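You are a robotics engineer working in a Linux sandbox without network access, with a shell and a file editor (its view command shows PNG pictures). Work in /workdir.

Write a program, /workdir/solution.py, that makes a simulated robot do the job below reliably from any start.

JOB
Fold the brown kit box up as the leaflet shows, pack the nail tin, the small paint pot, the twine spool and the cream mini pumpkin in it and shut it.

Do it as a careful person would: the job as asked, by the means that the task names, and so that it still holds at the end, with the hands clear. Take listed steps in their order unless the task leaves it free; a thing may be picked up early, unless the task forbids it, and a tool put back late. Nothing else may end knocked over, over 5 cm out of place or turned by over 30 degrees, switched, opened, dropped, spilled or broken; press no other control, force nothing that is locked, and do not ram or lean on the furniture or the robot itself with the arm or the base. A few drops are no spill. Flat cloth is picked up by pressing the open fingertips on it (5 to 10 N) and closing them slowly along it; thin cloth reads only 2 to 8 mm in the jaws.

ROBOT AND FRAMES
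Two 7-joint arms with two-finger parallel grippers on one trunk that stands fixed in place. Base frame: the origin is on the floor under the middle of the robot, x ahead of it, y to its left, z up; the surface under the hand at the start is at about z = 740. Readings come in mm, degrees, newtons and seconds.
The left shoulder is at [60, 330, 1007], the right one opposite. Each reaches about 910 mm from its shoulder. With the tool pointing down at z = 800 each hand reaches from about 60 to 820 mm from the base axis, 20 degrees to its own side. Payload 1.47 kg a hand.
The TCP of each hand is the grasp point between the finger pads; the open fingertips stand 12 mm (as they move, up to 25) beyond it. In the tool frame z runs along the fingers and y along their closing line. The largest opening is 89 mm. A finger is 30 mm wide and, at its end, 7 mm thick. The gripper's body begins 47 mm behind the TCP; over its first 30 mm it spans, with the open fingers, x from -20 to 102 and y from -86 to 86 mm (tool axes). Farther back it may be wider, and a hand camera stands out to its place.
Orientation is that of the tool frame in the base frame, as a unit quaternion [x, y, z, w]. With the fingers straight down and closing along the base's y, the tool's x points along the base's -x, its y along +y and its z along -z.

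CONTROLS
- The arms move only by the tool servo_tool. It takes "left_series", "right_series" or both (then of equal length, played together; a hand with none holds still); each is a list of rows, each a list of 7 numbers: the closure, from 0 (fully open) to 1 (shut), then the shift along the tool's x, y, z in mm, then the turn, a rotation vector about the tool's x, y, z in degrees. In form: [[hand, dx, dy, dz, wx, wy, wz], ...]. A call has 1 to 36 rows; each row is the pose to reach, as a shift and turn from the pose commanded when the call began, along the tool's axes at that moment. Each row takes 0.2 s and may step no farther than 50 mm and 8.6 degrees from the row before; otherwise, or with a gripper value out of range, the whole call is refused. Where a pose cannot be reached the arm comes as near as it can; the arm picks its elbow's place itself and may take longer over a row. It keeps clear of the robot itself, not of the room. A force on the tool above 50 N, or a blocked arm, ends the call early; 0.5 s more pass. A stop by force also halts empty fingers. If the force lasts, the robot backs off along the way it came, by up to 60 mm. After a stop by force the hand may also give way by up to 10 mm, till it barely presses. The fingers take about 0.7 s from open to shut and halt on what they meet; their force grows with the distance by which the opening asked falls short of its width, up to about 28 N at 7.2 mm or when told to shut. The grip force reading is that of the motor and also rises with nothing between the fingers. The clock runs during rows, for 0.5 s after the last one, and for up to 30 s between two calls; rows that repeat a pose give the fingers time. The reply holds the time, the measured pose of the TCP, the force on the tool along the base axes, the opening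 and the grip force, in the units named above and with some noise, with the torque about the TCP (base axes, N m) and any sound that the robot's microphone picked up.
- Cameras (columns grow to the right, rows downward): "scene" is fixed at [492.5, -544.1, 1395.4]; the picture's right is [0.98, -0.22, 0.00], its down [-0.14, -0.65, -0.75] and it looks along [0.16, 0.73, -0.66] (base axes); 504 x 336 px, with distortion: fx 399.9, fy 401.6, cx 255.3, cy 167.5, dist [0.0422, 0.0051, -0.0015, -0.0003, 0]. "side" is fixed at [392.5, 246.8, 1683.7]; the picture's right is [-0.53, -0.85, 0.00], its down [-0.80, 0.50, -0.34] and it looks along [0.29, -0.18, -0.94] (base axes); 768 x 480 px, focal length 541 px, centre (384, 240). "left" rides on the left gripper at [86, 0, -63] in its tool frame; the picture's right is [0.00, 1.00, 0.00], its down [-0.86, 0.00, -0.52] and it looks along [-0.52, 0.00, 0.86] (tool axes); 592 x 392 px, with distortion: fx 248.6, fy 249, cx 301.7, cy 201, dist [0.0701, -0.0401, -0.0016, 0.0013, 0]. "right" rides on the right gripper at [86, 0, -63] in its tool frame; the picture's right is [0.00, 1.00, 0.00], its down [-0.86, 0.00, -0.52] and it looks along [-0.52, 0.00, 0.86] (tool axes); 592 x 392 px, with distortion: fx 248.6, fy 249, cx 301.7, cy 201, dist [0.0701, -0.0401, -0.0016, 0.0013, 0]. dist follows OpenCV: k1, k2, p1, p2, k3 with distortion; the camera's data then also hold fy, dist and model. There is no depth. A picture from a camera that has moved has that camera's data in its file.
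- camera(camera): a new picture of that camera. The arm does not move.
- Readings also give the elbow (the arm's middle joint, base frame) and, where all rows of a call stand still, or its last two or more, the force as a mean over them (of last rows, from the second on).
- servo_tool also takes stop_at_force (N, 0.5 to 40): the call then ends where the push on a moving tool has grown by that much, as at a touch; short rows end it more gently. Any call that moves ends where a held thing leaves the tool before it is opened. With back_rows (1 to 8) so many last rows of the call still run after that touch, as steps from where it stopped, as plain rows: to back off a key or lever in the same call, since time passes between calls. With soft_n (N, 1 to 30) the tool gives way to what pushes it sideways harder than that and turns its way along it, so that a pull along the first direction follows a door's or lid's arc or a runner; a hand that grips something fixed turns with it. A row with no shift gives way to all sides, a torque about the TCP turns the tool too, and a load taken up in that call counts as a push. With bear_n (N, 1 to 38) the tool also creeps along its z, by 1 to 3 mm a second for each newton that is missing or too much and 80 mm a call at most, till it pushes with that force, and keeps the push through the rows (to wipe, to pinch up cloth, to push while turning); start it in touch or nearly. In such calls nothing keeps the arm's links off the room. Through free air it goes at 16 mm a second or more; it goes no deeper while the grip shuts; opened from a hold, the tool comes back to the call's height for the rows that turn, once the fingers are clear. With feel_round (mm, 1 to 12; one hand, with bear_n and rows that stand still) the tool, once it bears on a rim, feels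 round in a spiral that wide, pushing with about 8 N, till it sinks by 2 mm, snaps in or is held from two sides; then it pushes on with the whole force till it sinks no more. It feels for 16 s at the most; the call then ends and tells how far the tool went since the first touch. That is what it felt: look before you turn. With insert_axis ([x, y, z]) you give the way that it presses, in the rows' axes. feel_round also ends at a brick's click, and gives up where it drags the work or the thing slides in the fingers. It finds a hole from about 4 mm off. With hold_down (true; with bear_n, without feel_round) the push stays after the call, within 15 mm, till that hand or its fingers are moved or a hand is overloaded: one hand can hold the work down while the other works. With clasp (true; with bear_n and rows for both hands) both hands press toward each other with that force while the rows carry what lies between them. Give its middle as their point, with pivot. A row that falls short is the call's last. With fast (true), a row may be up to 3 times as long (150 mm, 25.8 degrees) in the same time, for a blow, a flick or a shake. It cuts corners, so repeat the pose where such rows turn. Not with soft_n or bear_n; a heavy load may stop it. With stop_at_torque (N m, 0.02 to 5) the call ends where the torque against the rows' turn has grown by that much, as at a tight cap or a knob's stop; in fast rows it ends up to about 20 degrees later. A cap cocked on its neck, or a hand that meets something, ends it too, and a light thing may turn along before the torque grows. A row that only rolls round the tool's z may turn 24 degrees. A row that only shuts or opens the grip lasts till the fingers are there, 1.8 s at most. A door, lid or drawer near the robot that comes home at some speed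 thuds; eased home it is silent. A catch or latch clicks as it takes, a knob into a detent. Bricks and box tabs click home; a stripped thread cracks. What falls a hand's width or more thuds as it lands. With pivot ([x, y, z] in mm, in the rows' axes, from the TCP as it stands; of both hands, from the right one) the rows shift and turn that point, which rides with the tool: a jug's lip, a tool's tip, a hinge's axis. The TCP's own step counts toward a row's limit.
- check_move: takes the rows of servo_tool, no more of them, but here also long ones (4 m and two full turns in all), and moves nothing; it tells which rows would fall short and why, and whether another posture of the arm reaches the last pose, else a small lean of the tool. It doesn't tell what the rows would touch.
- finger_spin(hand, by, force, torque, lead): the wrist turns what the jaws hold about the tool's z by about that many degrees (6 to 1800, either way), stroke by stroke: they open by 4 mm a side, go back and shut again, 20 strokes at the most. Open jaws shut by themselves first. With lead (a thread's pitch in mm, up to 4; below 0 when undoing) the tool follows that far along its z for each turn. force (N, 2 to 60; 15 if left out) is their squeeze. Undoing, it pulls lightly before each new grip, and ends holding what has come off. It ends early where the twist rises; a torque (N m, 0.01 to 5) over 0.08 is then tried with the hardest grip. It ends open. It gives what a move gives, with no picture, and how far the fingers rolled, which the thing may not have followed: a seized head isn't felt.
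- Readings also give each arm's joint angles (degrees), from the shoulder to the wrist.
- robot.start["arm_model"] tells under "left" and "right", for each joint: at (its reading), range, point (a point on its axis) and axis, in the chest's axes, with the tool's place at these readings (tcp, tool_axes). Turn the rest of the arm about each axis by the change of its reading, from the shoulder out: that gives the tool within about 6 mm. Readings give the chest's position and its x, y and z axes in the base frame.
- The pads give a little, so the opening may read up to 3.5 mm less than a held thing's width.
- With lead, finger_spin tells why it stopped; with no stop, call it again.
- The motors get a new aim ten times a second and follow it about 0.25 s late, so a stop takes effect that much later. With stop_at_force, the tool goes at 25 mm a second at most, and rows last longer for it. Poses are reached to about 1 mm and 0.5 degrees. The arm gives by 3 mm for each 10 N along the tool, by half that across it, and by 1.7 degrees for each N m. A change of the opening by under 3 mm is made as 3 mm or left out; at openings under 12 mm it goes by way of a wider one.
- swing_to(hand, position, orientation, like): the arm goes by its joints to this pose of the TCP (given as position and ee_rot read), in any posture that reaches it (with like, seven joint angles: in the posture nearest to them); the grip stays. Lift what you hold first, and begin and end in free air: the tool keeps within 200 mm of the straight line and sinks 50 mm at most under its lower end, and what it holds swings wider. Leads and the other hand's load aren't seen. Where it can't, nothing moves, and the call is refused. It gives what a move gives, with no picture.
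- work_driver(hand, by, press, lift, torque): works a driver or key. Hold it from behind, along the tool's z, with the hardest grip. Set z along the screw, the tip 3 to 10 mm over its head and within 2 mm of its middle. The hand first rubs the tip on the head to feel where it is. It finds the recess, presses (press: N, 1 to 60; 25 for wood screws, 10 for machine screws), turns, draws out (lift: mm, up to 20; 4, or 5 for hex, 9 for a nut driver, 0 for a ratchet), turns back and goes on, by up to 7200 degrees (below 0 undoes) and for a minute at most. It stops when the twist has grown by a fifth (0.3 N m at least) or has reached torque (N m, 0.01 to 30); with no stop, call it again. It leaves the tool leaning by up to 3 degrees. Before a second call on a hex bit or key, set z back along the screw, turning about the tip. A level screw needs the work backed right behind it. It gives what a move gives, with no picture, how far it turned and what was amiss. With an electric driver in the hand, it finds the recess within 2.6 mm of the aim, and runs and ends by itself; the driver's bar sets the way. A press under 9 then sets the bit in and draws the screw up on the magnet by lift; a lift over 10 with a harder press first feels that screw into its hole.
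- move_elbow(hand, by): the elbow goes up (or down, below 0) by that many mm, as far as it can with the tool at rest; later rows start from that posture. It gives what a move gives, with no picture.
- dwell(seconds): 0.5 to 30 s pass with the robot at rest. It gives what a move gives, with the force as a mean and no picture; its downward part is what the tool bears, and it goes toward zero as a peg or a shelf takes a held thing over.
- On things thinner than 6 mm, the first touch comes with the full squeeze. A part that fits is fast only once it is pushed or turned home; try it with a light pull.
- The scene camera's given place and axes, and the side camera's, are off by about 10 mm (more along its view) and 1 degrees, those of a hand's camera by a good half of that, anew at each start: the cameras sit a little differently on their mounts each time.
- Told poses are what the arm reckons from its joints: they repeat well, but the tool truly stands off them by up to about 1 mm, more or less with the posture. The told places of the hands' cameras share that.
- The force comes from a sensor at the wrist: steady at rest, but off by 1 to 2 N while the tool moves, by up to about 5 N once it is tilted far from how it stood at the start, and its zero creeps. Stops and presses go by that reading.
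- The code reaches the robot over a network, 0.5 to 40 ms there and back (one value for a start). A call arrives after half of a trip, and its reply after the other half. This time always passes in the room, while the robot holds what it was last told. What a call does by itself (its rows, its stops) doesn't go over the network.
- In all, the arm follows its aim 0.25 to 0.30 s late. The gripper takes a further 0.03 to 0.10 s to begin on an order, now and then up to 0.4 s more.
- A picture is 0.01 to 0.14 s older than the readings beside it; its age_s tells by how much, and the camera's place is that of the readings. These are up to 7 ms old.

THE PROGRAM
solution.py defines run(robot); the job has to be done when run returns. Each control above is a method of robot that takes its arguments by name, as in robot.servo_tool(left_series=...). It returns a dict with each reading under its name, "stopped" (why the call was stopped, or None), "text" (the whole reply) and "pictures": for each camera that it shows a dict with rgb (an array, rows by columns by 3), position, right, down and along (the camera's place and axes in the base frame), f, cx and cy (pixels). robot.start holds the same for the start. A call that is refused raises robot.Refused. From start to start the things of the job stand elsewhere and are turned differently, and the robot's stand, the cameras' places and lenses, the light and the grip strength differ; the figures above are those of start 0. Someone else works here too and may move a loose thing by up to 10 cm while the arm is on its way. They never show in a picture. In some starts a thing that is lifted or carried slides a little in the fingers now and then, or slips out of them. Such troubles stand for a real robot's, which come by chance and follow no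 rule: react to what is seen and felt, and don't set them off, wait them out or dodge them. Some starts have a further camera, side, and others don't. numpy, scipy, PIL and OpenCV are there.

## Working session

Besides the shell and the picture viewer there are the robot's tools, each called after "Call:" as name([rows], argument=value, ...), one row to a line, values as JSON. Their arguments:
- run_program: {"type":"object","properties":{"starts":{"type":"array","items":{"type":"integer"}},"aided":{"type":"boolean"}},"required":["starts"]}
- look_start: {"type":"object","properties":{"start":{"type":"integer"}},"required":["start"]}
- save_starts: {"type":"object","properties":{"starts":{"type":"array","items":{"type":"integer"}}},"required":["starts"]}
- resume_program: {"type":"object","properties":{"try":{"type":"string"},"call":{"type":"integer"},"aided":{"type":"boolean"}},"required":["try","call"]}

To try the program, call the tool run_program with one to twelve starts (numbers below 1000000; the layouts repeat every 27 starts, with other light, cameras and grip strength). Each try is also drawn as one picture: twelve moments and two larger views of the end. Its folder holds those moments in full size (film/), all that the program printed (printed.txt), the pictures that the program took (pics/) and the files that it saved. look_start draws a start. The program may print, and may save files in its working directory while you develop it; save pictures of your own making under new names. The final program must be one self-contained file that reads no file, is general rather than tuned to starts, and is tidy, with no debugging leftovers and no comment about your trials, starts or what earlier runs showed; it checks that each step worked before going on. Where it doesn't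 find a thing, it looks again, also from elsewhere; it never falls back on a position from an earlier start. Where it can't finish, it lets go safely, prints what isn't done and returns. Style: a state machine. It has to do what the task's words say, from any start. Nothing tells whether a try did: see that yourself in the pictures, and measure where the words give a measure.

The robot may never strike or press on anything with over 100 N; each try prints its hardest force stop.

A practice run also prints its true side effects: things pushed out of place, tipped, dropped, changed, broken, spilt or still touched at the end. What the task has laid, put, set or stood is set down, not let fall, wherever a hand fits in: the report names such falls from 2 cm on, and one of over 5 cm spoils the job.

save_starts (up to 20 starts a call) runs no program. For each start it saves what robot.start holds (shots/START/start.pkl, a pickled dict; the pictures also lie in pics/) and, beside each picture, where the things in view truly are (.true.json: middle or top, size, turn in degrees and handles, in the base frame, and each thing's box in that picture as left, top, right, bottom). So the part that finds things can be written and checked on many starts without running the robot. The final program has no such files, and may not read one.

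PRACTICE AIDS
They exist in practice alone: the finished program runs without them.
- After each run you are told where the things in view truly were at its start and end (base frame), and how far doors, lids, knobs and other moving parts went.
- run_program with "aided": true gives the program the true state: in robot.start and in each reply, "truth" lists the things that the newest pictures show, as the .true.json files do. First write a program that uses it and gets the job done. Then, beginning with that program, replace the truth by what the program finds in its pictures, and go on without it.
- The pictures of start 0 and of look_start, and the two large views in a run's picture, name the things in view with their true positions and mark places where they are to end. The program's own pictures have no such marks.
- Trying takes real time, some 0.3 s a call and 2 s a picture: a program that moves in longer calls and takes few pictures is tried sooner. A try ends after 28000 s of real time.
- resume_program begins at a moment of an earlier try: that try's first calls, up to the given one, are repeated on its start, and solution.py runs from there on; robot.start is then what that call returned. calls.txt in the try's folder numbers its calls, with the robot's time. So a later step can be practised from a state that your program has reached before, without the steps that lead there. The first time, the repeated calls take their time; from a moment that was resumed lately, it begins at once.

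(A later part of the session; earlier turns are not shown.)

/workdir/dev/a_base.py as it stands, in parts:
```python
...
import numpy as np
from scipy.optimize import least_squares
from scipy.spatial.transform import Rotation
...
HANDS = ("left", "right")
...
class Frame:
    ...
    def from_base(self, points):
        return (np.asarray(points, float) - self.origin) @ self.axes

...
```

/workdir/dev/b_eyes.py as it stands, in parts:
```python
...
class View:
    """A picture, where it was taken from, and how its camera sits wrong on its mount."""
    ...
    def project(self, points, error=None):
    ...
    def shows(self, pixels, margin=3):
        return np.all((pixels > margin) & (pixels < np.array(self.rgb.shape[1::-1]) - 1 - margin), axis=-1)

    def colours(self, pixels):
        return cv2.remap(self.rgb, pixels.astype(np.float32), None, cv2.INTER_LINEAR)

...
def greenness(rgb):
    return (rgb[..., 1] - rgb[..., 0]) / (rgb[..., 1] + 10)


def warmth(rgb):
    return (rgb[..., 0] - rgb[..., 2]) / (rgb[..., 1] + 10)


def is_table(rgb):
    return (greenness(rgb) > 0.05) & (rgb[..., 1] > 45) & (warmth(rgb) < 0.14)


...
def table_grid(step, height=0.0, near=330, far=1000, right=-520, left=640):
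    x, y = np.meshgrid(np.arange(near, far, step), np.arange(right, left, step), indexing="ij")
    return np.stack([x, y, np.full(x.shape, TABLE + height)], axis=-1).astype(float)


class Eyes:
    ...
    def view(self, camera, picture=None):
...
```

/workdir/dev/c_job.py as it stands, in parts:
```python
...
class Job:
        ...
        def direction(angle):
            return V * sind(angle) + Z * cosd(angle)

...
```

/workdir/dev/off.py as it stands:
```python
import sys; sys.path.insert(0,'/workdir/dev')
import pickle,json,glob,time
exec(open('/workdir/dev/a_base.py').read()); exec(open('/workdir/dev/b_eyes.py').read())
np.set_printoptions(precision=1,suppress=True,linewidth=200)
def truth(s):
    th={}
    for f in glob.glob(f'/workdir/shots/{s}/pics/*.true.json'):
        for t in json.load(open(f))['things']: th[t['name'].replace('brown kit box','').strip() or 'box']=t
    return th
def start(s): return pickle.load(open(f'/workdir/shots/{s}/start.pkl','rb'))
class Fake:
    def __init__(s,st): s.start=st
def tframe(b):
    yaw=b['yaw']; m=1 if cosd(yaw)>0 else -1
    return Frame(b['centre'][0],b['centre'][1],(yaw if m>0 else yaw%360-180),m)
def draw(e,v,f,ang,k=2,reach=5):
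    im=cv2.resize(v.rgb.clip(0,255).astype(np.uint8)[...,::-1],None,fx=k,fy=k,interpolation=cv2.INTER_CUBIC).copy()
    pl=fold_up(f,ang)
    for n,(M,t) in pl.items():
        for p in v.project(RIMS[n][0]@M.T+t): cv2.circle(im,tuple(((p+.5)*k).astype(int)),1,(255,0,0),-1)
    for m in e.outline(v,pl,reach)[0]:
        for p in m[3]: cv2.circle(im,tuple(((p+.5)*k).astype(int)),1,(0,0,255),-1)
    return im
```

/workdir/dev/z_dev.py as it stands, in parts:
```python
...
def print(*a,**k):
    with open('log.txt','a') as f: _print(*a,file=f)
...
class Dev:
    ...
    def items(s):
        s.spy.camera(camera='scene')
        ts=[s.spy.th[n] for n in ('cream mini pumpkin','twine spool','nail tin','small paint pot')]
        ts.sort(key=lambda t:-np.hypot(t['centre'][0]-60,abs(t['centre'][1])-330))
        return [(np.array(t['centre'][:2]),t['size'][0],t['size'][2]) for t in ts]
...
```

View /workdir/pics/a.png

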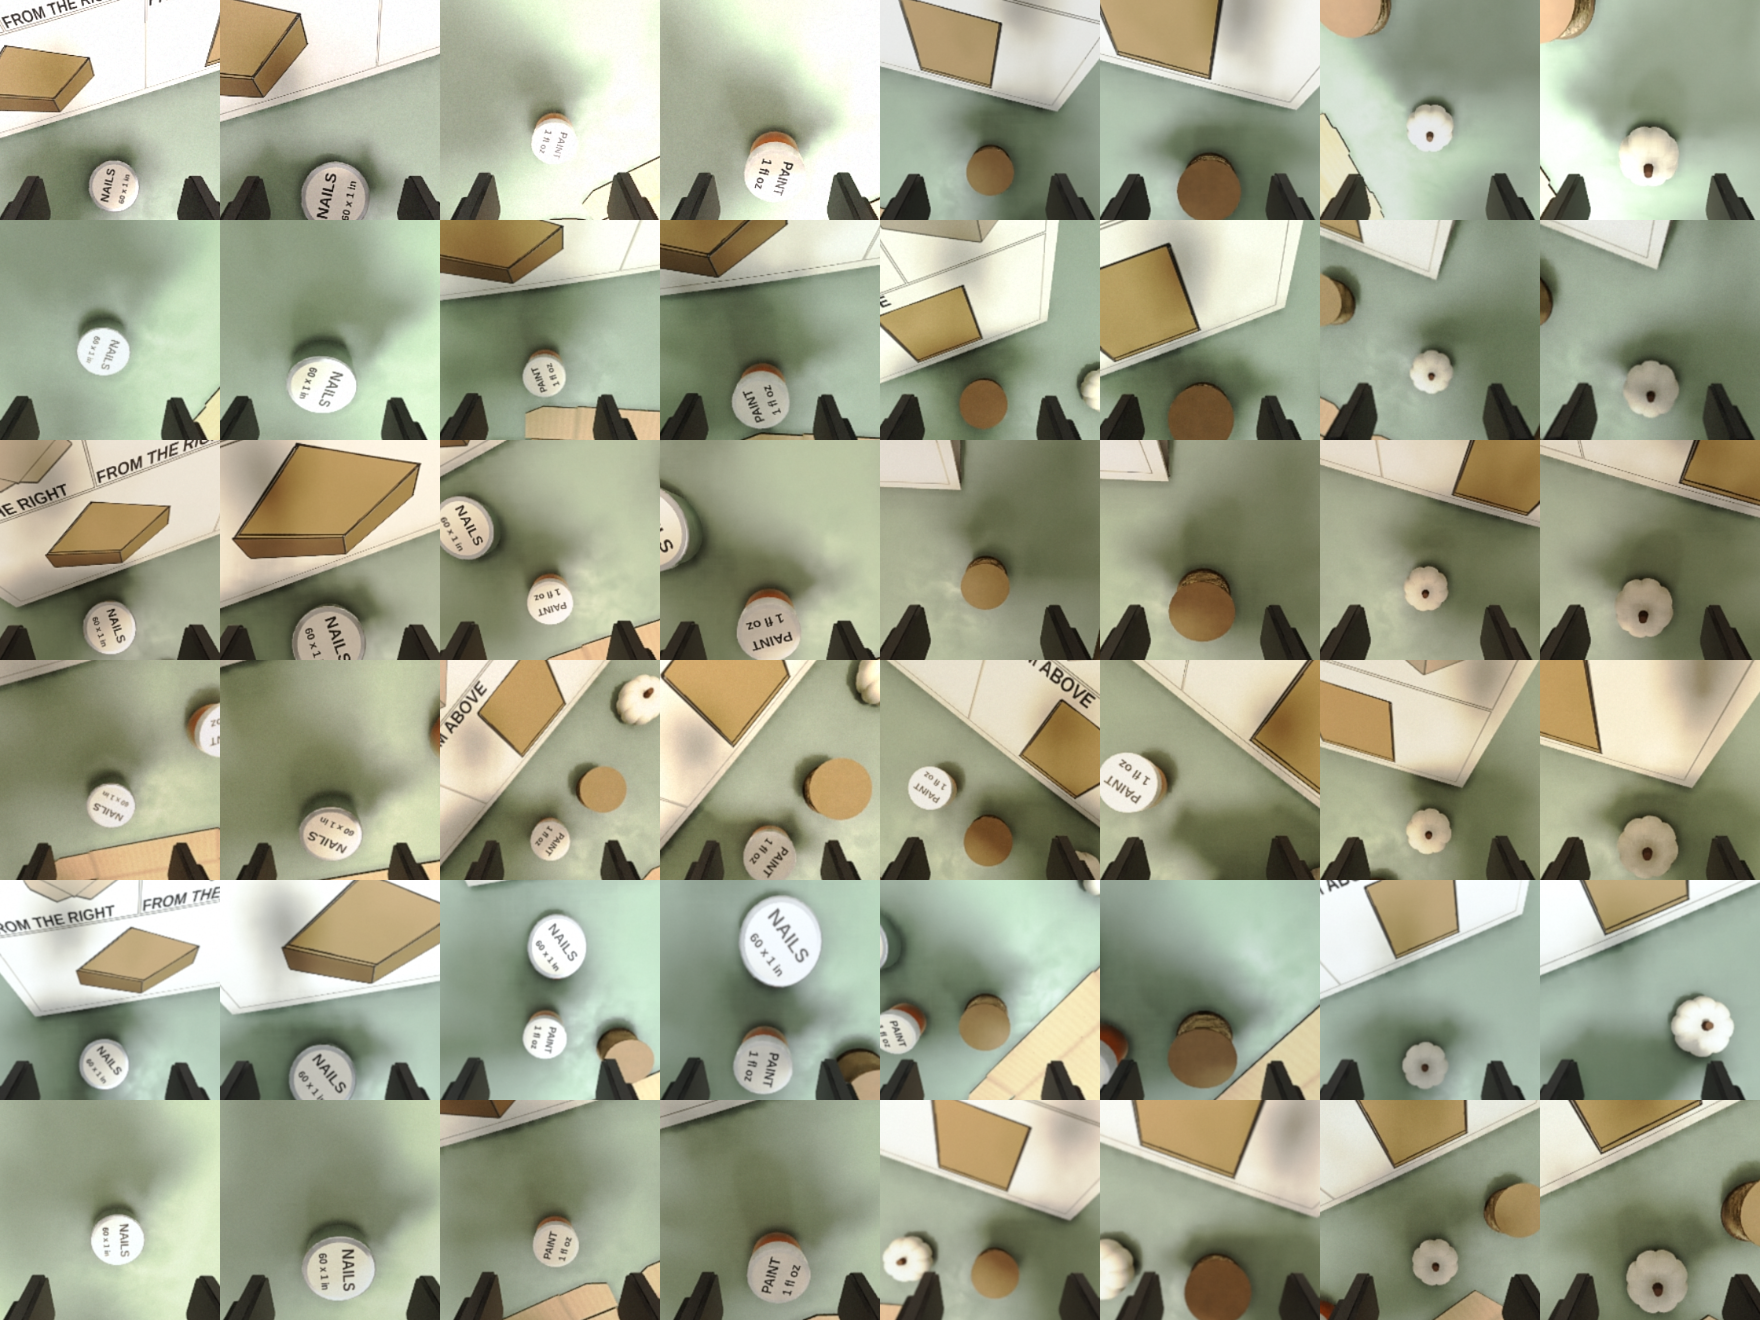

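```bash
cd /workdir; cat > dev/ds.py <<'EOF'
exec(open('/workdir/dev/off.py').read())
def dataset(starts=(12,28,29,34,40,48,49,52)):
    for s in starts:
        D=pickle.load(open(f'/workdir/runs/060_start{s}/items.pkl','rb'))
        for d in D['data']:
            yield s,d['tag'],[View(c,p,D['errors'][c],D['balance'][c]) for c,p in d['pics']],d['th'],D
EOF
cat > /tmp/a.py <<'EOF'
exec(open('/workdir/dev/ds.py').read())
K={'nail tin':(25,26),'small paint pot':(20,35),'twine spool':(22.5,34),'cream mini pumpkin':(22,17)}
import collections
R=collections.defaultdict(list)
for s,tag,views,th,D in dataset():
    for n,t in th.items():
        if tag not in('over',) and not tag.startswith(n): continue
        for v in views:
            r,h=K[n]; c=t['centre']
            g=table_grid(1.5,h,c[0]-45,c[0]+45.1,c[1]-45,c[1]+45.1); px=v.project(g)
            if not v.shows(px).all(): continue
            rgb=v.colours(px); d=np.linalg.norm(g[...,:2]-c[:2],axis=-1)
            i=np.median(rgb[d<r-4],axis=0); o=np.median(rgb[(d>r+8)&(d<r+18)],axis=0)
            R[n,v.camera if tag=='over' and v.camera not in HANDS else tag.split(':')[-1]].append([greenness(i)*100,warmth(i)*100,i[1],greenness(o)*100,warmth(o)*100,o[1]])
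for k in sorted(R):
    a=np.array(R[k]); print(k,len(a),' '.join(f'{np.min(a[:,j]):.0f}/{np.median(a[:,j]):.0f}/{np.max(a[:,j]):.0f}'.ljust(13) for j in range(6)))
EOF
python3 /tmp/a.py; grep -E "pack" runs/058_start26/moves.txt | cut -c1-230 | head -24;  cat runs/058_start26/log.txt | tail -8 | cut -c1-250
```

```text
('cream mini pumpkin', '150') 8 -3/-1/2       1/11/14       163/234/244   6/9/11        0/2/7         130/169/209  
('cream mini pumpkin', '40') 8 -4/-2/0       7/12/16       148/158/246   8/9/11        2/8/15        103/126/226  
('cream mini pumpkin', '90') 8 -4/-2/1       1/11/13       161/177/233   7/9/13        1/5/12        113/142/205  
('cream mini pumpkin', 'over') 13 -1/3/7        -5/-2/11      217/238/255   7/9/10        1/2/2         150/172/201  
('cream mini pumpkin', 'scene') 8 -1/1/3        6/9/12        27/204/234    5/10/13       2/5/7         112/140/167  
('cream mini pumpkin', 'side') 8 -1/1/11       1/11/12       191/224/251   3/11/12       0/4/6         139/153/189  
('nail tin', '150') 8 0/3/7         -11/1/6       223/245/254   7/9/11        1/2/4         127/176/209  
('nail tin', '40') 7 -2/-1/2       2/9/10        163/204/253   8/9/12        1/3/11        105/156/187  
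('nail tin', '90') 8 -2/0/6        -5/6/10       174/214/253   8/9/13        1/3/8         118/160/200  
('nail tin', 'over') 8 0/4/6         -7/-4/1       230/249/253   8/9/10        1/2/3         159/174/200  
('nail tin', 'scene') 8 2/4/6         -3/1/4        207/230/238   10/11/11      2/2/5         140/154/165  
('nail tin', 'side') 8 1/3/11        -7/2/5        215/233/240   11/11/13      2/4/7         128/146/161  
('small paint pot', '150') 8 -1/3/6        -4/2/10       177/237/253   8/8/10        1/1/6         122/173/223  
('small paint pot', '40') 7 -1/-0/1       5/8/9         171/177/246   9/10/12       1/9/11        122/133/224  
('small paint pot', '90') 8 -2/-1/4       -4/9/11       179/197/253   8/9/10        2/3/12        115/157/242  
('small paint pot', 'over') 10 1/4/6         -9/-4/2       227/244/252   7/9/10        2/2/3         160/175/191  
('small paint pot', 'scene') 8 -6/3/5        -2/2/23       24/228/236    6/8/10        2/5/11        70/151/169   
('small paint pot', 'side') 8 1/3/11        -15/4/7       216/232/241   10/11/12      2/4/7         126/144/173  
('twine spool', '150') 8 -26/-13/-13   39/44/64      99/136/162    7/8/12        -0/2/10       119/165/193  
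('twine spool', '40') 7 -35/-31/-26   64/67/73      69/82/96      7/9/13        3/6/13        111/135/151  
('twine spool', '90') 8 -31/-17/-15   49/53/70      83/114/142    6/9/12        1/3/11        115/151/177  
('twine spool', 'over') 11 -16/-14/-12   35/39/41      137/155/174   4/8/10        1/2/7         140/176/191  
('twine spool', 'scene') 8 -13/-11/0     8/41/47       129/142/153   -10/9/11      2/6/43        119/149/171  
('twine spool', 'side') 8 -16/-14/-12   44/50/52      120/131/149   10/11/12      2/5/7         133/145/167  
247 pack:928 servo 394.1 |F [294.2  52.3 108. ] F[-1.   1.  -0.3] w69.6 q[ 19  57   8  59 -10  37   5] |L [-69.4 397.3 219.9] F[-0.4 -0.1  0.7] w88.8 q[  0 -19   0 136   0  64   0]
249 pack:930 servo 396.1 |F [294.1  52.   18.3] F[-1.1  0.8  0.5] w69.6 q[ 19  65   7  59 -10  29   5] |L [-69.5 397.2 219.9] F[-0.5 -0.1  0.7] w88.8 q[  0 -19   0 136   0  64   0]
250 pack:931 servo 397.8 |F [296.1  52.7  13.8] F[-1.1  1.   0.2] w44.8 q[ 19  65   7  59 -10  29   5] |L [-69.5 397.2 219.9] F[-0.5 -0.1  0.7] w88.8 q[  0 -19   0 136   0  64   0]
251 pack:932 servo 398.9 |F [296.2  53.9  77.8] F[-0.9  0.7  0.3] w38.4 q[ 19  58   8  60 -10  34   5] |L [-69.5 397.2 219.9] F[-0.4 -0.1  0.8] w88.8 q[  0 -19   0 136   0  64   0]
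252 pack:932 servo 399.7 |F [296.9  52.7  80.2] F[-1.2  0.8  0.2] w38.4 q[ 19  58   8  60 -10  34   5] |L [-70.5 397.4 220. ] F[-0.5 -0.2  1. ] w88.8 q[  0 -20   0 136   0  64   0]
253 pack:934 servo 403.7 |F [ 36.8 -18.1  80.3] F[-1.4 -0.1 -0.8] w38.4 q[-38  33  59 121  -2  33 -74] |L [-70.4 397.4 220. ] F[-0.2  0.   0.7] w88.8 q[  0 -20   0 136   0  64   0]
254 pack:935 servo 405.1 |F [ 36.4 -17.3  29.7] F[-1.4  0.1 -0.5] w38.4 q[-32  39  53 122  -6  27 -74] |L [-70.3 397.4 220. ] F[0.  0.  0.8] w88.8 q[  0 -20   0 136   0  64   0]
255 pack:936 servo 406.9 |F [ 37.5 -18.7  13.9] F[-1.4  0.2 -0.6] w38.4 q[-31  41  50 122  -7  25 -74] |L [-70.3 397.4 220.1] F[-0.2 -0.1  0.8] w88.8 q[  0 -20   0 136   0  64   0]
256 pack:937 servo 407.9 |F [ 36.5 -19.7  16. ] F[-1.2  0.1 -0.7] w55.2 q[-31  40  51 122  -7  25 -74] |L [-70.3 397.4 220.1] F[-0.2 -0.2  0.9] w88.8 q[  0 -20   0 136   0  64   0]
259 pack:928 servo 415.0 |F [318.6 -43.4 105.3] F[-0.8  0.6  0.2] w70.0 q[13 56  6 59 -7 40  3] |L [-70.2 397.2 220.1] F[-0.1  0.1  0.8] w88.8 q[  0 -20   0 136   0  64   0]
261 pack:930 servo 417.8 |F [318.3 -43.9  14.5] F[-0.7  0.8  0. ] w70.0 q[14 64  5 60 -7 31  4] |L [-70.3 397.2 220.1] F[-0.4  0.1  0.7] w88.8 q[  0 -20   0 136   0  64   0]
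262 pack:931 servo 420.4 |F [320.3 -43.5  10.8] F[-0.6  0.6  0.1] w44.4 q[14 64  5 60 -7 31  4] |L [-70.2 397.2 220.1] F[-0.2  0.1  0.7] w88.8 q[  0 -20   0 136   0  64   0]
263 pack:932 servo 421.5 |F [319.8 -43.   76.5] F[-0.6  1.   0.2] w44.4 q[13 58  5 61 -7 36  3] |L [-70.2 397.2 220. ] F[-0.2  0.1  0.8] w88.8 q[  0 -20   0 136   0  64   0]
264 pack:934 servo 426.3 |F [34.4 43.3 75.9] F[-1.1  0.1 -1. ] w44.4 q[-22  33  51 116  -2  32 -67] |L [-70.2 397.2 220. ] F[-0.3 -0.3  0.9] w88.8 q[  0 -20   0 136   0  64   0]
265 pack:935 servo 427.7 |F [34.1 43.  25.9] F[-1.5  0.1 -0.5] w44.4 q[-18  39  46 117  -6  26 -67] |L [-70.3 397.2 220.1] F[-0.2 -0.1  0.8] w88.8 q[  0 -20   0 136   0  64   0]
266 pack:936 servo 429.7 |F [34.7 42.9 12.5] F[-1.3 -0.2 -0.1] w44.4 q[-17  40  45 117  -6  24 -67] |L [-70.3 397.2 220.1] F[-0.2 -0.1  0.8] w88.8 q[  0 -20   0 136   0  64   0]
267 pack:937 servo 430.7 |F [34.7 42.3 13.8] F[-1.   0.1 -0.6] w54.0 q[-17  40  45 117  -6  24 -67] |L [-70.2 397.2 220.1] F[-0.2 -0.2  0.8] w88.8 q[  0 -20   0 136   0  64   0]
270 pack:928 servo 437.7 |F [ 266.6 -207.5  106.9] F[-0.3  0.6 -0.3] w64.4 q[ 4 52  2 57 -2 64  1] |L [-70.2 397.2 220.1] F[-0.2  0.   0.7] w88.8 q[  0 -20   0 136   0  64   0]
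272 pack:930 servo 440.5 |F [ 266.1 -207.9   15.8] F[-0.3  0.  -0.4] w64.0 q[ 4 58  2 61 -2 54  1] |L [-70.3 397.2 220.1] F[-0.2 -0.1  0.7] w88.8 q[  0 -20   0 136   0  64   0]
273 pack:931 servo 442.2 |F [ 266.6 -207.8   12. ] F[-0.2 -0.1 -0.5] w39.2 q[ 4 58  2 61 -2 54  1] |L [-70.3 397.2 220.1] F[-0.2  0.   0.6] w88.8 q[  0 -20   0 136   0  64   0]
274 pack:932 servo 443.2 |F [ 266.5 -206.9   76.1] F[-0.6  0.  -1.2] w39.2 q[ 4 54  2 59 -2 61  1] |L [-70.2 397.2 220. ] F[-0.2  0.   0.5] w88.8 q[  0 -20   0 136   0  64   0]
275 pack:934 servo 449.2 |F [-36.2  39.9  78. ] F[-0.5 -0.2 -0.7] w39.2 q[  6  17  29 122  -4  40 -53] |L [-70.3 397.2 220.1] F[-0.2  0.1  0.7] w88.8 q[  0 -20   0 136   0  64   0]
276 pack:935 servo 450.6 |F [-36.5  40.8  28.3] F[-0.9 -0.1 -0.9] w39.2 q[  8  23  27 123  -8  33 -51] |L [-70.2 397.2 220.1] F[0.  0.1 0.7] w88.8 q[  0 -20   0 136   0  64   0]
277 pack:936 servo 452.6 |F [-36.4  40.8  14.7] F[-0.7  0.  -0.1] w39.2 q[  9  25  26 123 -10  31 -50] |L [-70.3 397.2 220.1] F[-0.1  0.1  0.7] w88.8 q[  0 -20   0 136   0  64   0]
482s #297 look13 [505.8  65.9] -0.9 met[73 69 28 57] back=8 wN=71 wF=73 flap=74 | d[-0.8 -0.1] -0.1 t0 sF=89 beF=97 front=90 top=80 inner=99 back=10 lid=-1 wN=72 wF=72 flap=80 
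  504s #306 raised: d[-0.8 -1.1] -0.1 t0 sN=90 beN=97 front=90 top=80 inner=99 back=91 lid=36 wN=72 wF=72 flap=80
  511s #311 by: d[-0.9 -5.1] -0.1 t0 sN=90 sF=89 beN=97 beF=97 top=80 back=91 lid=35 wN=72 wF=72 flap=80
  513s #313 near: d[-0.9 -5.1] -0.1 t0 sN=90 beN=97 front=90 top=80 inner=99 back=91 lid=37 wN=72 wF=72 flap=80
  522s #316 wings: d[-4.9 -7. ] -1.1 t0 sN=90 sF=89 beN=97 front=90 top=80 inner=99 lid=67 wN=88 wF=87 flap=80
  532s #323 front: d[-3.9 -9.1] -1.1 t0 beN=97 beF=97 front=90 top=80 inner=99 back=91 lid=68 wN=88 wF=87 flap=80
  536s #325 flap in: d[-2.9 -8.1] -1.1 t0 beN=90 beF=89 front=90 top=80 inner=99 back=86 lid=82 wN=88 wF=87 flap=122
547s #333 look14 [503.6  74. ] -1.3 met[67 43 52 65] lid=53 | d[-0.6  0. ] 0.3 t0 sN=90 sF=89 beN=90 beF=90 front=90 top=80 inner=99 back=90 lid=92 wN=88 wF=88 flap=88 
```

```bash
cd /workdir; cat > dev/b_things.py <<'EOF'


# ---------------------------------------------------------------- the things to pack

THINGS = {  # radius, height of the widest rim that shows from above
    "nail tin": (25.0, 26.0),
    "small paint pot": (20.0, 35.0),
    "twine spool": (22.5, 34.0),
    "cream mini pumpkin": (22.0, 17.0),
}
CELL = 1.5


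def ramp(value, none, full):
    return np.clip((value - none) / (full - none), 0, 1)


def round_mean(image, inner, outer, pattern=np.ones_like):
    """The mean of a map over a ring about each cell; `pattern` weighs it by the direction."""
    reach = int(outer / CELL) + 1
    x, y = np.mgrid[-reach:reach + 1, -reach:reach + 1] * CELL
    ring = ramp(np.hypot(x, y), inner - CELL, inner) * ramp(np.hypot(x, y), outer + CELL, outer)
    return cv2.filter2D(np.float32(image), -1, np.float32(ring * pattern(np.arctan2(y, x)) / ring.sum()))


def likeness(view, name, grid):
    """For each cell of a level grid: how much the picture looks like this thing standing there, from 0 to 1."""
    radius, height = THINGS[name]
    pixels = view.project(grid + height * Z)
    rgb = view.colours(pixels)
    light = np.log(rgb[..., 1] + 15)
    dx, dy = np.gradient(np.dstack([light, 4 * greenness(rgb), warmth(rgb)]), axis=(0, 1))
    energy = (dx * dx + dy * dy).sum(axis=2)
    rim = (round_mean((dx * dx - dy * dy).sum(axis=2) / (energy + 0.001), radius - 0.5, radius + 0.5, lambda a: np.cos(2 * a))
           + round_mean(2 * (dx * dy).sum(axis=2) / (energy + 0.001), radius - 0.5, radius + 0.5, lambda a: np.sin(2 * a)))
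    warm = round_mean(warmth(rgb), 9, radius - 5)
    marked = round_mean(energy > 0.004, 9, 14)
    return rim, warm, marked, round_mean(light, 0, radius - 4) - round_mean(light, radius + 4, radius + 9), round_mean(view.shows(pixels) & (rgb[..., 1] > 50), 0, radius + 2)
EOF
cat > /tmp/a.py <<'EOF'
exec(open('/workdir/dev/ds.py').read()); exec(open('/workdir/dev/b_things.py').read())
import collections
R=collections.defaultdict(list)
for s,tag,views,th,D in dataset():
    for n,t in th.items():
        if tag not in('over',) and not tag.startswith(n): continue
        for v in views:
            c=t['centre']
            g=table_grid(CELL,0,c[0]-60,c[0]+60.1,c[1]-60,c[1]+60.1)
            d=np.linalg.norm(g[...,:2]-c[:2],axis=-1)
            row=[]
            for m in THINGS:
                f=likeness(v,m,g); k=np.unravel_index((f[0]*(d<14)).argmax(),d.shape); row.append(100*f[0][k])
                if m==n: own=[d[k],100*f[1][k],100*f[2][k],100*f[3][k]]; vis=f[4][k]
            if vis<.95: continue
            R[n[-7:],v.camera if tag=='over' and v.camera not in HANDS else tag.split(':')[-1]].append(row+own)
print('rim: tin pot spool pump | err warm marked contrast')
for k in sorted(R):
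    a=np.array(R[k]); print(str(k).ljust(22),len(a),' '.join(f'{np.min(a[:,j]):.0f}/{np.median(a[:,j]):.0f}/{np.max(a[:,j]):.0f}'.ljust(11) for j in range(8)))
EOF
python3 /tmp/a.py
```

```text
rim: tin pot spool pump | err warm marked contrast
('ail tin', '150')     8 81/85/91    46/56/68    83/92/95    49/62/75    0/0/2       -10/0/4     35/57/65    29/38/50   
('ail tin', '40')      8 77/83/86    73/81/89    83/87/91    49/71/84    0/2/2       2/8/10      58/60/65    23/30/36   
('ail tin', '90')      8 78/84/91    51/64/75    85/91/94    46/62/74    0/1/2       -4/4/9      47/62/66    27/38/42   
('ail tin', 'over')    10 87/89/91    64/75/85    88/90/94    73/82/88    0/2/3       -7/-3/3     14/37/58    28/35/48   
('ail tin', 'scene')   8 78/83/89    60/72/80    78/88/92    73/84/90    0/2/3       -3/2/3      0/18/57     40/46/53   
('ail tin', 'side')    8 88/91/94    74/78/82    91/94/95    89/90/93    0/2/5       -8/3/5      35/52/65    44/49/54   
('e spool', '150')     8 89/92/96    51/63/70    92/95/97    59/73/79    0/2/3       39/44/64    0/0/5       -6/-3/2    
('e spool', '40')      7 83/89/95    44/55/58    83/90/95    49/50/55    0/2/2       60/66/73    0/12/21     -43/-28/-20
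('e spool', '90')      8 82/91/96    49/51/58    89/92/97    48/51/56    0/0/3       50/54/69    -0/2/41     -31/-10/-5 
('e spool', 'over')    13 80/84/94    58/66/72    87/90/91    57/79/82    0/2/3       35/39/41    0/0/0       -5/3/21    
('e spool', 'scene')   6 9/72/78     15/79/82    15/79/84    28/55/83    0/2/13      7/41/45     0/0/1       -0/6/25    
('e spool', 'side')    8 69/84/90    63/68/75    72/84/87    71/81/85    0/2/4       45/49/52    0/0/2       -4/-2/3    
('int pot', '150')     8 43/51/55    86/92/95    54/64/68    83/90/93    0/0/2       -4/1/9      40/54/59    24/36/41   
('int pot', '40')      8 34/58/70    54/86/90    40/64/79    42/74/90    0/2/3       2/9/9       51/54/58    14/22/36   
('int pot', '90')      8 39/51/60    64/90/94    47/62/70    61/90/95    0/0/2       -3/9/10     47/54/56    16/30/39   
('int pot', 'over')    11 52/60/71    79/89/93    66/71/74    55/87/92    0/0/3       -8/-5/3     16/46/51    27/36/39   
('int pot', 'scene')   7 35/55/64    55/82/89    52/79/82    59/66/73    0/2/2       -2/1/4      0/8/31      26/36/50   
('int pot', 'side')    8 68/73/77    92/95/95    70/78/82    85/88/91    0/2/3       -14/4/7     41/53/59    37/50/68   
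('pumpkin', '150')     8 63/68/72    78/80/83    74/80/85    79/81/86    0/2/3       1/7/12      0/4/7       19/33/41   
('pumpkin', '40')      8 50/63/72    68/77/83    54/73/79    58/67/83    0/3/8       6/12/14     8/12/16     2/21/49    
('pumpkin', '90')      8 56/62/73    73/79/81    64/74/83    71/77/80    0/2/5       1/11/13     1/6/10      20/30/37   
('pumpkin', 'over')    14 62/75/81    69/77/82    72/81/88    72/78/86    0/4/10      -5/-1/10    2/15/19     25/32/42   
('pumpkin', 'scene')   7 8/60/72     12/55/67    4/59/73     26/57/70    5/13/14     5/10/12     0/19/20     16/28/36   
('pumpkin', 'side')    8 25/82/85    28/80/83    26/88/90    27/87/88    0/2/3       2/11/12     5/8/10      12/38/40   
```

```bash
cd /workdir; python3 - <<'EOF'
s=open('dev/b_things.py').read()
i=s.index('def likeness')
s=s[:i]+'''def likeness(view, name, grid):
    """For each cell of a level grid: how much the picture looks like this thing standing there, from 0 to 1."""
    radius, height = THINGS[name]
    pixels = view.project(grid + height * Z)
    rgb = view.colours(pixels)
    light = np.log(rgb[..., 1] + 15)
    dx, dy = np.gradient(np.dstack([light, 4 * greenness(rgb), warmth(rgb)]), axis=(0, 1))
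    strongest = cv2.dilate((dx * dx + dy * dy).sum(axis=2), np.ones((3, 3), np.uint8)) + 0.0006
    rim = (round_mean((dx * dx - dy * dy).sum(axis=2) / strongest, radius, radius, lambda a: np.cos(2 * a))
           + round_mean(2 * (dx * dy).sum(axis=2) / strongest, radius, radius, lambda a: np.sin(2 * a)))
    warm = round_mean(warmth(rgb), 9, radius - 5)
    top = warmth(view.colours(view.project(grid + 31 * Z)))
    stem = cv2.dilate(round_mean(top, 0, 2.5), np.ones((5, 5), np.uint8)) - round_mean(top, 8, 13)
    return rim, warm, stem, round_mean(light, 0, radius - 4) - round_mean(light, radius + 4, radius + 9), round_mean(view.shows(pixels) & (rgb[..., 1] > 50), 0, radius + 2)
'''
open('dev/b_things.py','w').write(s)
EOF
python3 /tmp/a.py
```

```text
rim: tin pot spool pump | err warm marked contrast
('ail tin', '150')     8 52/56/64    29/33/37    54/62/65    32/36/40    0/0/2       -10/0/5     -1/1/6      29/38/48   
('ail tin', '40')      8 50/54/63    40/49/58    56/62/71    33/47/57    0/2/2       2/8/10      -0/1/3      23/30/36   
('ail tin', '90')      8 49/58/64    34/36/44    56/61/72    31/35/42    0/1/2       -4/4/9      -0/1/3      27/38/42   
('ail tin', 'over')    10 60/66/77    43/52/68    66/73/78    48/63/78    0/2/3       -7/-3/3     -3/1/8      28/35/48   
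('ail tin', 'scene')   8 58/65/71    43/49/54    70/71/76    62/65/70    0/2/3       -3/2/3      -1/0/3      40/46/53   
('ail tin', 'side')    8 52/59/68    46/50/52    66/71/75    59/68/71    0/2/3       -9/3/5      -1/0/1      43/49/54   
('e spool', '150')     8 55/59/73    31/37/40    63/72/75    32/38/41    0/2/3       39/44/64    -0/1/2      -6/-3/2    
('e spool', '40')      7 51/56/63    29/33/33    54/64/67    25/32/33    0/2/2       61/66/73    0/1/4       -43/-28/-20
('e spool', '90')      8 48/55/61    31/34/39    61/64/69    30/35/38    0/0/3       50/54/69    1/2/6       -31/-10/-5 
('e spool', 'over')    13 51/55/68    35/38/46    66/70/72    32/47/49    0/2/2       35/39/41    -0/0/1      -6/3/21    
('e spool', 'scene')   6 8/55/57     11/57/63    11/67/74    21/40/64    0/2/11      7/41/46     1/1/2       -0/6/25    
('e spool', 'side')    8 47/55/63    41/44/51    58/65/72    53/55/60    0/2/3       45/49/52    0/1/1       -4/-2/2    
('int pot', '150')     8 29/34/36    63/71/77    34/42/44    61/70/73    0/0/2       -4/1/9      0/1/3       24/36/41   
('int pot', '40')      8 25/36/38    34/53/66    31/42/43    28/47/57    0/2/3       2/9/9       0/1/5       14/22/36   
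('int pot', '90')      8 25/31/40    39/63/71    36/39/45    35/63/69    0/0/3       -3/9/10     0/1/1       16/30/39   
('int pot', 'over')    11 33/37/51    64/67/72    37/45/50    29/65/73    0/0/3       -8/-5/3     1/3/8       27/36/39   
('int pot', 'scene')   7 29/37/44    52/67/74    47/52/60    29/38/45    0/2/2       -2/1/4      0/1/3       26/36/49   
('int pot', 'side')    8 41/46/51    64/70/77    48/50/53    56/58/62    0/2/3       -14/4/7     0/1/9       37/50/68   
('pumpkin', '150')     8 40/44/47    45/50/61    47/52/55    51/54/58    0/2/3       1/7/12      22/32/41    19/33/40   
('pumpkin', '40')      8 32/35/38    42/47/56    32/42/43    38/41/49    2/3/8       6/12/14     36/44/54    2/20/50    
('pumpkin', '90')      8 34/39/43    41/46/53    37/41/47    41/46/55    0/3/5       1/11/13     35/42/47    20/30/37   
('pumpkin', 'over')    14 37/50/59    49/51/56    52/60/72    55/58/62    0/5/10      -5/-1/10    25/34/49    25/32/42   
('pumpkin', 'scene')   7 7/51/57     9/50/61     4/53/63     22/53/63    5/13/14     5/10/12     1/6/15      16/28/36   
('pumpkin', 'side')    8 21/49/57    23/54/65    24/73/81    22/64/73    0/2/3       2/11/12     1/16/32     12/38/42   
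```

```bash
cd /workdir; cat > dev/b_things.py <<'EOF'


# ---------------------------------------------------------------- the things to pack

THINGS = {  # radius, height of the rim that shows from above
    "nail tin": (24.5, 26.0),
    "small paint pot": (20.0, 35.0),
    "twine spool": (22.5, 34.0),
    "cream mini pumpkin": (22.5, 21.0),
}
CELL = 1.5


def ramp(value, none, full):
    return np.clip((value - none) / (full - none), 0, 1)


def round_mean(image, inner, outer, pattern=np.ones_like):
    """The mean of a map over a ring about each cell; `pattern` weighs it by the direction."""
    reach = int(outer / CELL) + 1
    x, y = np.mgrid[-reach:reach + 1, -reach:reach + 1] * CELL
    ring = ramp(np.hypot(x, y), inner - CELL, inner) * ramp(np.hypot(x, y), outer + CELL, outer)
    return cv2.filter2D(np.float32(image), -1, np.float32(ring * pattern(np.arctan2(y, x)) / ring.sum()))


def likeness(view, name, grid, in_box):
    """For each cell of a grid on the table: how much the picture looks like this thing standing there."""
    radius, height = THINGS[name]
    pixels = view.project(grid + height * Z)
    rgb = view.colours(pixels)
    dx, dy = np.gradient(np.dstack([np.log(rgb[..., 1] + 15), 4 * greenness(rgb), warmth(rgb)]), axis=(0, 1))
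    strongest = cv2.dilate((dx * dx + dy * dy).sum(axis=2), np.ones((3, 3), np.uint8)) + 0.0006
    score = (round_mean((dx * dx - dy * dy).sum(axis=2) / strongest, radius, radius, lambda a: np.cos(2 * a))
             + round_mean(2 * (dx * dy).sum(axis=2) / strongest, radius, radius, lambda a: np.sin(2 * a)))
    score *= ramp(round_mean(view.shows(pixels) & (rgb[..., 0] > 55), 0, radius), 0.75, 0.9)
    ground = is_table(rgb) | (rgb.min(axis=2) > 235) | in_box
    score *= ramp(round_mean(ground, radius + 8, radius + 18), 0.15, 0.4)
    warm = round_mean(warmth(rgb), 9, radius - 5)
    if name == "twine spool":
        return score * ramp(warm, 0.22, 0.32) * ramp(warm, 1.1, 0.9)
    top = warmth(view.colours(view.project(grid + 31 * Z)))
    stem = ramp(cv2.dilate(round_mean(top, 0, 2.5), np.ones((5, 5), np.uint8)) - round_mean(top, 8, 13), 0.08, 0.2)
    pale = ramp(warm, 0.3, 0.2) * ramp(round_mean(is_table(rgb) & (rgb[..., 1] < 190), 0, radius - 4), 0.6, 0.3)
    return score * pale * (0.3 + stem if name == "cream mini pumpkin" else 1 - 0.7 * stem)


def find_things(views, names, grid, box=None):
    """The places (x, y) of the named things that these pictures show on the table or in the box."""
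    in_box = False if box is None else np.all(np.abs(box.from_base(grid)[..., :2]) < 110, axis=-1)
    maps = np.array([np.max([likeness(view, name, grid, in_box) for view in views], axis=0) for name in names])
    best, spots = maps.max(axis=0), []
    while best.max() > LEAST and len(spots) < 8:
        distance = np.linalg.norm(grid - grid[np.unravel_index(best.argmax(), best.shape)], axis=-1)
        spots.append(distance < 9)
        best[distance < 36] = 0
    scores = np.array([[scored[spot].max() for spot in spots] for scored in maps]).reshape(len(names), -1)
    found = {}
    for row, column in zip(*linear_sum_assignment(scores, maximize=True)):
        if scores[row, column] > LEAST:
            weights = np.maximum(maps[row] - 0.8 * scores[row, column], 0)[spots[column]]
            found[names[row]] = np.average(grid[spots[column]][:, :2], axis=0, weights=weights)
            DBG[names[row]]=scores[row,column]  #dev
    return found
LEAST=0.15; DBG={}  #dev
EOF
sed -i 's/from scipy.optimize import least_squares/from scipy.optimize import least_squares, linear_sum_assignment/' dev/a_base.py
cat > /tmp/a.py <<'EOF'
exec(open('/workdir/dev/ds.py').read()); exec(open('/workdir/dev/b_things.py').read())
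import collections
R=collections.defaultdict(list)
for s,tag,views,th,D in dataset():
    views=[v for v in views if v.camera in HANDS]
    if tag in('over','start'): g=table_grid(CELL,0,400,960,-420,560)
    else:
        c=th[tag.split(':')[0]]['centre']; g=table_grid(CELL,0,c[0]-150,c[0]+150,c[1]-150,c[1]+150)
    far=np.min([np.linalg.norm(g[...,:2]-t['centre'][:2],axis=-1) for t in th.values()],axis=0)>36
    t0=time.time(); f=find_things(views,list(THINGS),g); dt=time.time()-t0
    for n in THINGS:
        m=np.max([likeness(v,n,g,False) for v in views],axis=0); k=np.unravel_index((m*far).argmax(),m.shape)
        if tag in('over','start') or tag.startswith(n):
            e=np.linalg.norm(f[n]-th[n]['centre'][:2]) if n in f else 999
            if e>5: print('ERR',s,tag,n,round(e,1),DBG.get(n))
            else: R[n[-7:],tag.split(':')[-1]].append([e*10,DBG[n]*100,m[k]*100])
        if m[k]>.27: print('false',s,tag,n,g[k][:2],round(m[k],2))
for k in sorted(R):
    a=np.array(R[k]); print(str(k).ljust(22),len(a),' '.join(f'{np.min(a[:,j]):.0f}/{np.median(a[:,j]):.0f}/{np.max(a[:,j]):.0f}'.ljust(11) for j in range(3)))
EOF
time python3 /tmp/a.py
```

```text
false 12 start nail tin [638.5 139.5] 0.36
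false 12 start small paint pot [ 703. -213.] 0.32
false 12 start twine spool [ 787.  -190.5] 0.54
false 12 start cream mini pumpkin [713.5 469.5] 0.28
false 12 over nail tin [689.5 462. ] 0.33
false 12 over small paint pot [689.5 457.5] 0.37
false 12 over twine spool [689.5 445.5] 0.42
false 12 over cream mini pumpkin [692.5 466.5] 0.3
false 12 small paint pot:150 nail tin [674.  140.5] 0.31
false 12 small paint pot:150 small paint pot [686. 136.] 0.32
false 12 twine spool:40 small paint pot [927. -82.] 0.27
false 28 start nail tin [802. -15.] 0.29
false 28 start small paint pot [ 584.5 -157.5] 0.33
false 28 start twine spool [ 730. -123.] 0.46
false 28 over nail tin [635.5 519. ] 0.36
false 28 over small paint pot [ 617.5 -153. ] 0.42
false 28 over twine spool [496. 195.] 0.4
false 28 over cream mini pumpkin [643. 519.] 0.33
false 28 nail tin:150 twine spool [713.5 159.5] 0.35
false 28 nail tin:90 small paint pot [881.5 119. ] 0.27
false 29 start nail tin [659.5   6. ] 0.36
false 29 start small paint pot [745. -90.] 0.41
false 29 start twine spool [773.5  46.5] 0.55
ERR 29 start cream mini pumpkin 7.1 0.27141383
false 29 over twine spool [680.5  27. ] 0.4
false 29 small paint pot:150 twine spool [740.5 227. ] 0.28
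false 34 start small paint pot [ 754.  -142.5] 0.36
false 34 start twine spool [ 749.5 -298.5] 0.52
false 34 over nail tin [871. 471.] 0.27
false 34 over twine spool [ 640. -174.] 0.38
false 34 small paint pot:150 twine spool [666.5  41.5] 0.31
false 34 small paint pot:90 twine spool [672.5  38.5] 0.29
false 34 small paint pot:90 cream mini pumpkin [891.5  47.5] 0.27
false 34 twine spool:90 small paint pot [ 894.5 -264. ] 0.28
false 34 cream mini pumpkin:150 twine spool [ 661. -165.] 0.42
false 34 cream mini pumpkin:90 twine spool [ 668.5 -162. ] 0.36
false 34 cream mini pumpkin:40 twine spool [ 808.  -268.5] 0.31
false 40 start nail tin [436.   40.5] 0.4
false 40 start small paint pot [431.5  39. ] 0.37
false 40 start twine spool [761.5 -18. ] 0.49
false 40 over nail tin [892. -81.] 0.28
false 40 over twine spool [469.  244.5] 0.34
false 40 nail tin:150 twine spool [686. 237.] 0.31
false 40 small paint pot:40 nail tin [912.5  42.5] 0.32
false 40 small paint pot:40 small paint pot [908.   39.5] 0.37
false 40 small paint pot:40 twine spool [903.5 168.5] 0.27
ERR 40 twine spool:40 twine spool 20.4 0.24582806
false 40 cream mini pumpkin:150 twine spool [906.  -23.5] 0.3
false 48 start nail tin [748.   37.5] 0.28
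false 48 start small paint pot [782.5  -6. ] 0.39
false 48 start twine spool [721. 150.] 0.49
false 48 over twine spool [659.5 198. ] 0.34
false 48 nail tin:90 twine spool [967. 145.] 0.27
false 48 twine spool:150 twine spool [678.5 184.5] 0.32
ERR 49 start small paint pot 177.5 0.43669385
false 49 start small paint pot [779.5 -18. ] 0.42
false 49 start twine spool [ 764.5 -145.5] 0.48
ERR 49 start cream mini pumpkin 999 0.81691974
false 49 over twine spool [575.5 142.5] 0.36
false 52 start nail tin [460.   82.5] 0.4
false 52 start small paint pot [748.   28.5] 0.38
ERR 52 start twine spool 5.1 0.71084934
false 52 start twine spool [761.5 -52.5] 0.53
false 52 over nail tin [883.  157.5] 0.3
false 52 over twine spool [683.5 121.5] 0.37
false 52 nail tin:150 twine spool [647.5 377. ] 0.35
false 52 small paint pot:150 twine spool [700.  154.5] 0.3
false 52 small paint pot:90 twine spool [704.5 156. ] 0.28
false 52 twine spool:90 twine spool [701.  -41.5] 0.31
('ail tin', '150')     8 0/6/20      64/67/76    14/18/24   
('ail tin', '40')      8 5/14/16     57/63/67    15/18/23   
('ail tin', '90')      8 0/9/15      59/68/74    11/17/22   
('ail tin', 'over')    8 5/14/35     65/74/83    21/28/36   
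('ail tin', 'start')   8 3/22/42     52/67/70    23/33/40   
('e spool', '150')     8 3/12/35     63/72/75    17/24/32   
('e spool', '40')      7 0/10/19     54/64/67    5/13/20    
('e spool', '90')      8 1/5/31      61/64/69    12/20/31   
('e spool', 'over')    8 8/10/17     64/72/74    34/37/42   
('e spool', 'start')   7 6/16/45     69/73/77    46/49/55   
('int pot', '150')     8 2/7/25      63/71/77    18/20/32   
('int pot', '40')      8 0/10/28     34/53/66    17/20/37   
('int pot', '90')      8 3/9/28      39/63/71    17/19/24   
('int pot', 'over')    8 6/8/21      63/71/73    22/26/42   
('int pot', 'start')   7 13/15/44    35/60/68    32/37/41   
('pumpkin', '150')     8 0/10/36     74/83/90    7/9/20     
('pumpkin', '40')      8 0/17/35     58/67/82    3/7/12     
('pumpkin', '90')      8 4/14/31     60/76/83    4/8/25     
('pumpkin', 'over')    8 6/16/26     79/87/94    11/19/33   
('pumpkin', 'start')   6 9/23/39     21/47/87    14/18/28   
real	1m22.309s
user	1m20.493s
sys	0m3.083s
```

```bash
cd /workdir; cat > /tmp/b.py <<'EOF'
exec(open('/workdir/dev/ds.py').read()); exec(open('/workdir/dev/b_things.py').read())
C=[(12,'start','twine spool',787,-190.5),(29,'start','twine spool',773.5,46.5),(52,'start','twine spool',761.5,-52.5),(40,'start','nail tin',436,40.5),(49,'start','small paint pot',779.5,-18),(12,'over','twine spool',689.5,445.5),(28,'over','small paint pot',617.5,-153),(28,'over','twine spool',496,195),(34,'cream mini pumpkin:150','twine spool',661,-165),(40,'small paint pot:40','small paint pot',908,39.5),(28,'over','nail tin',635.5,519),(52,'start','nail tin',460,82.5)]
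ims=[]
for s,tag,n,x,y in C:
  for s_,tag_,views,th,D in dataset([s]):
    if tag_!=tag: continue
    g=table_grid(CELL,0,x-75,x+75.1,y-75,y+75.1)
    v=max([v for v in views if v.camera in HANDS],key=lambda v:likeness(v,n,g,False)[48:53,48:53].max())
    im=cv2.resize(v.colours(v.project(g+THINGS[n][1]*Z)).clip(0,255).astype(np.uint8)[::-1,::-1,::-1],(250,250)).copy(); cv2.circle(im,(125,125),int(THINGS[n][0]/150*250),(0,0,255),1); ims.append(im)
cv2.imwrite('pics/a.png',np.vstack([np.hstack(ims[:6]),np.hstack(ims[6:])]))
EOF
python3 /tmp/b.py
```

```text
(no output)
```

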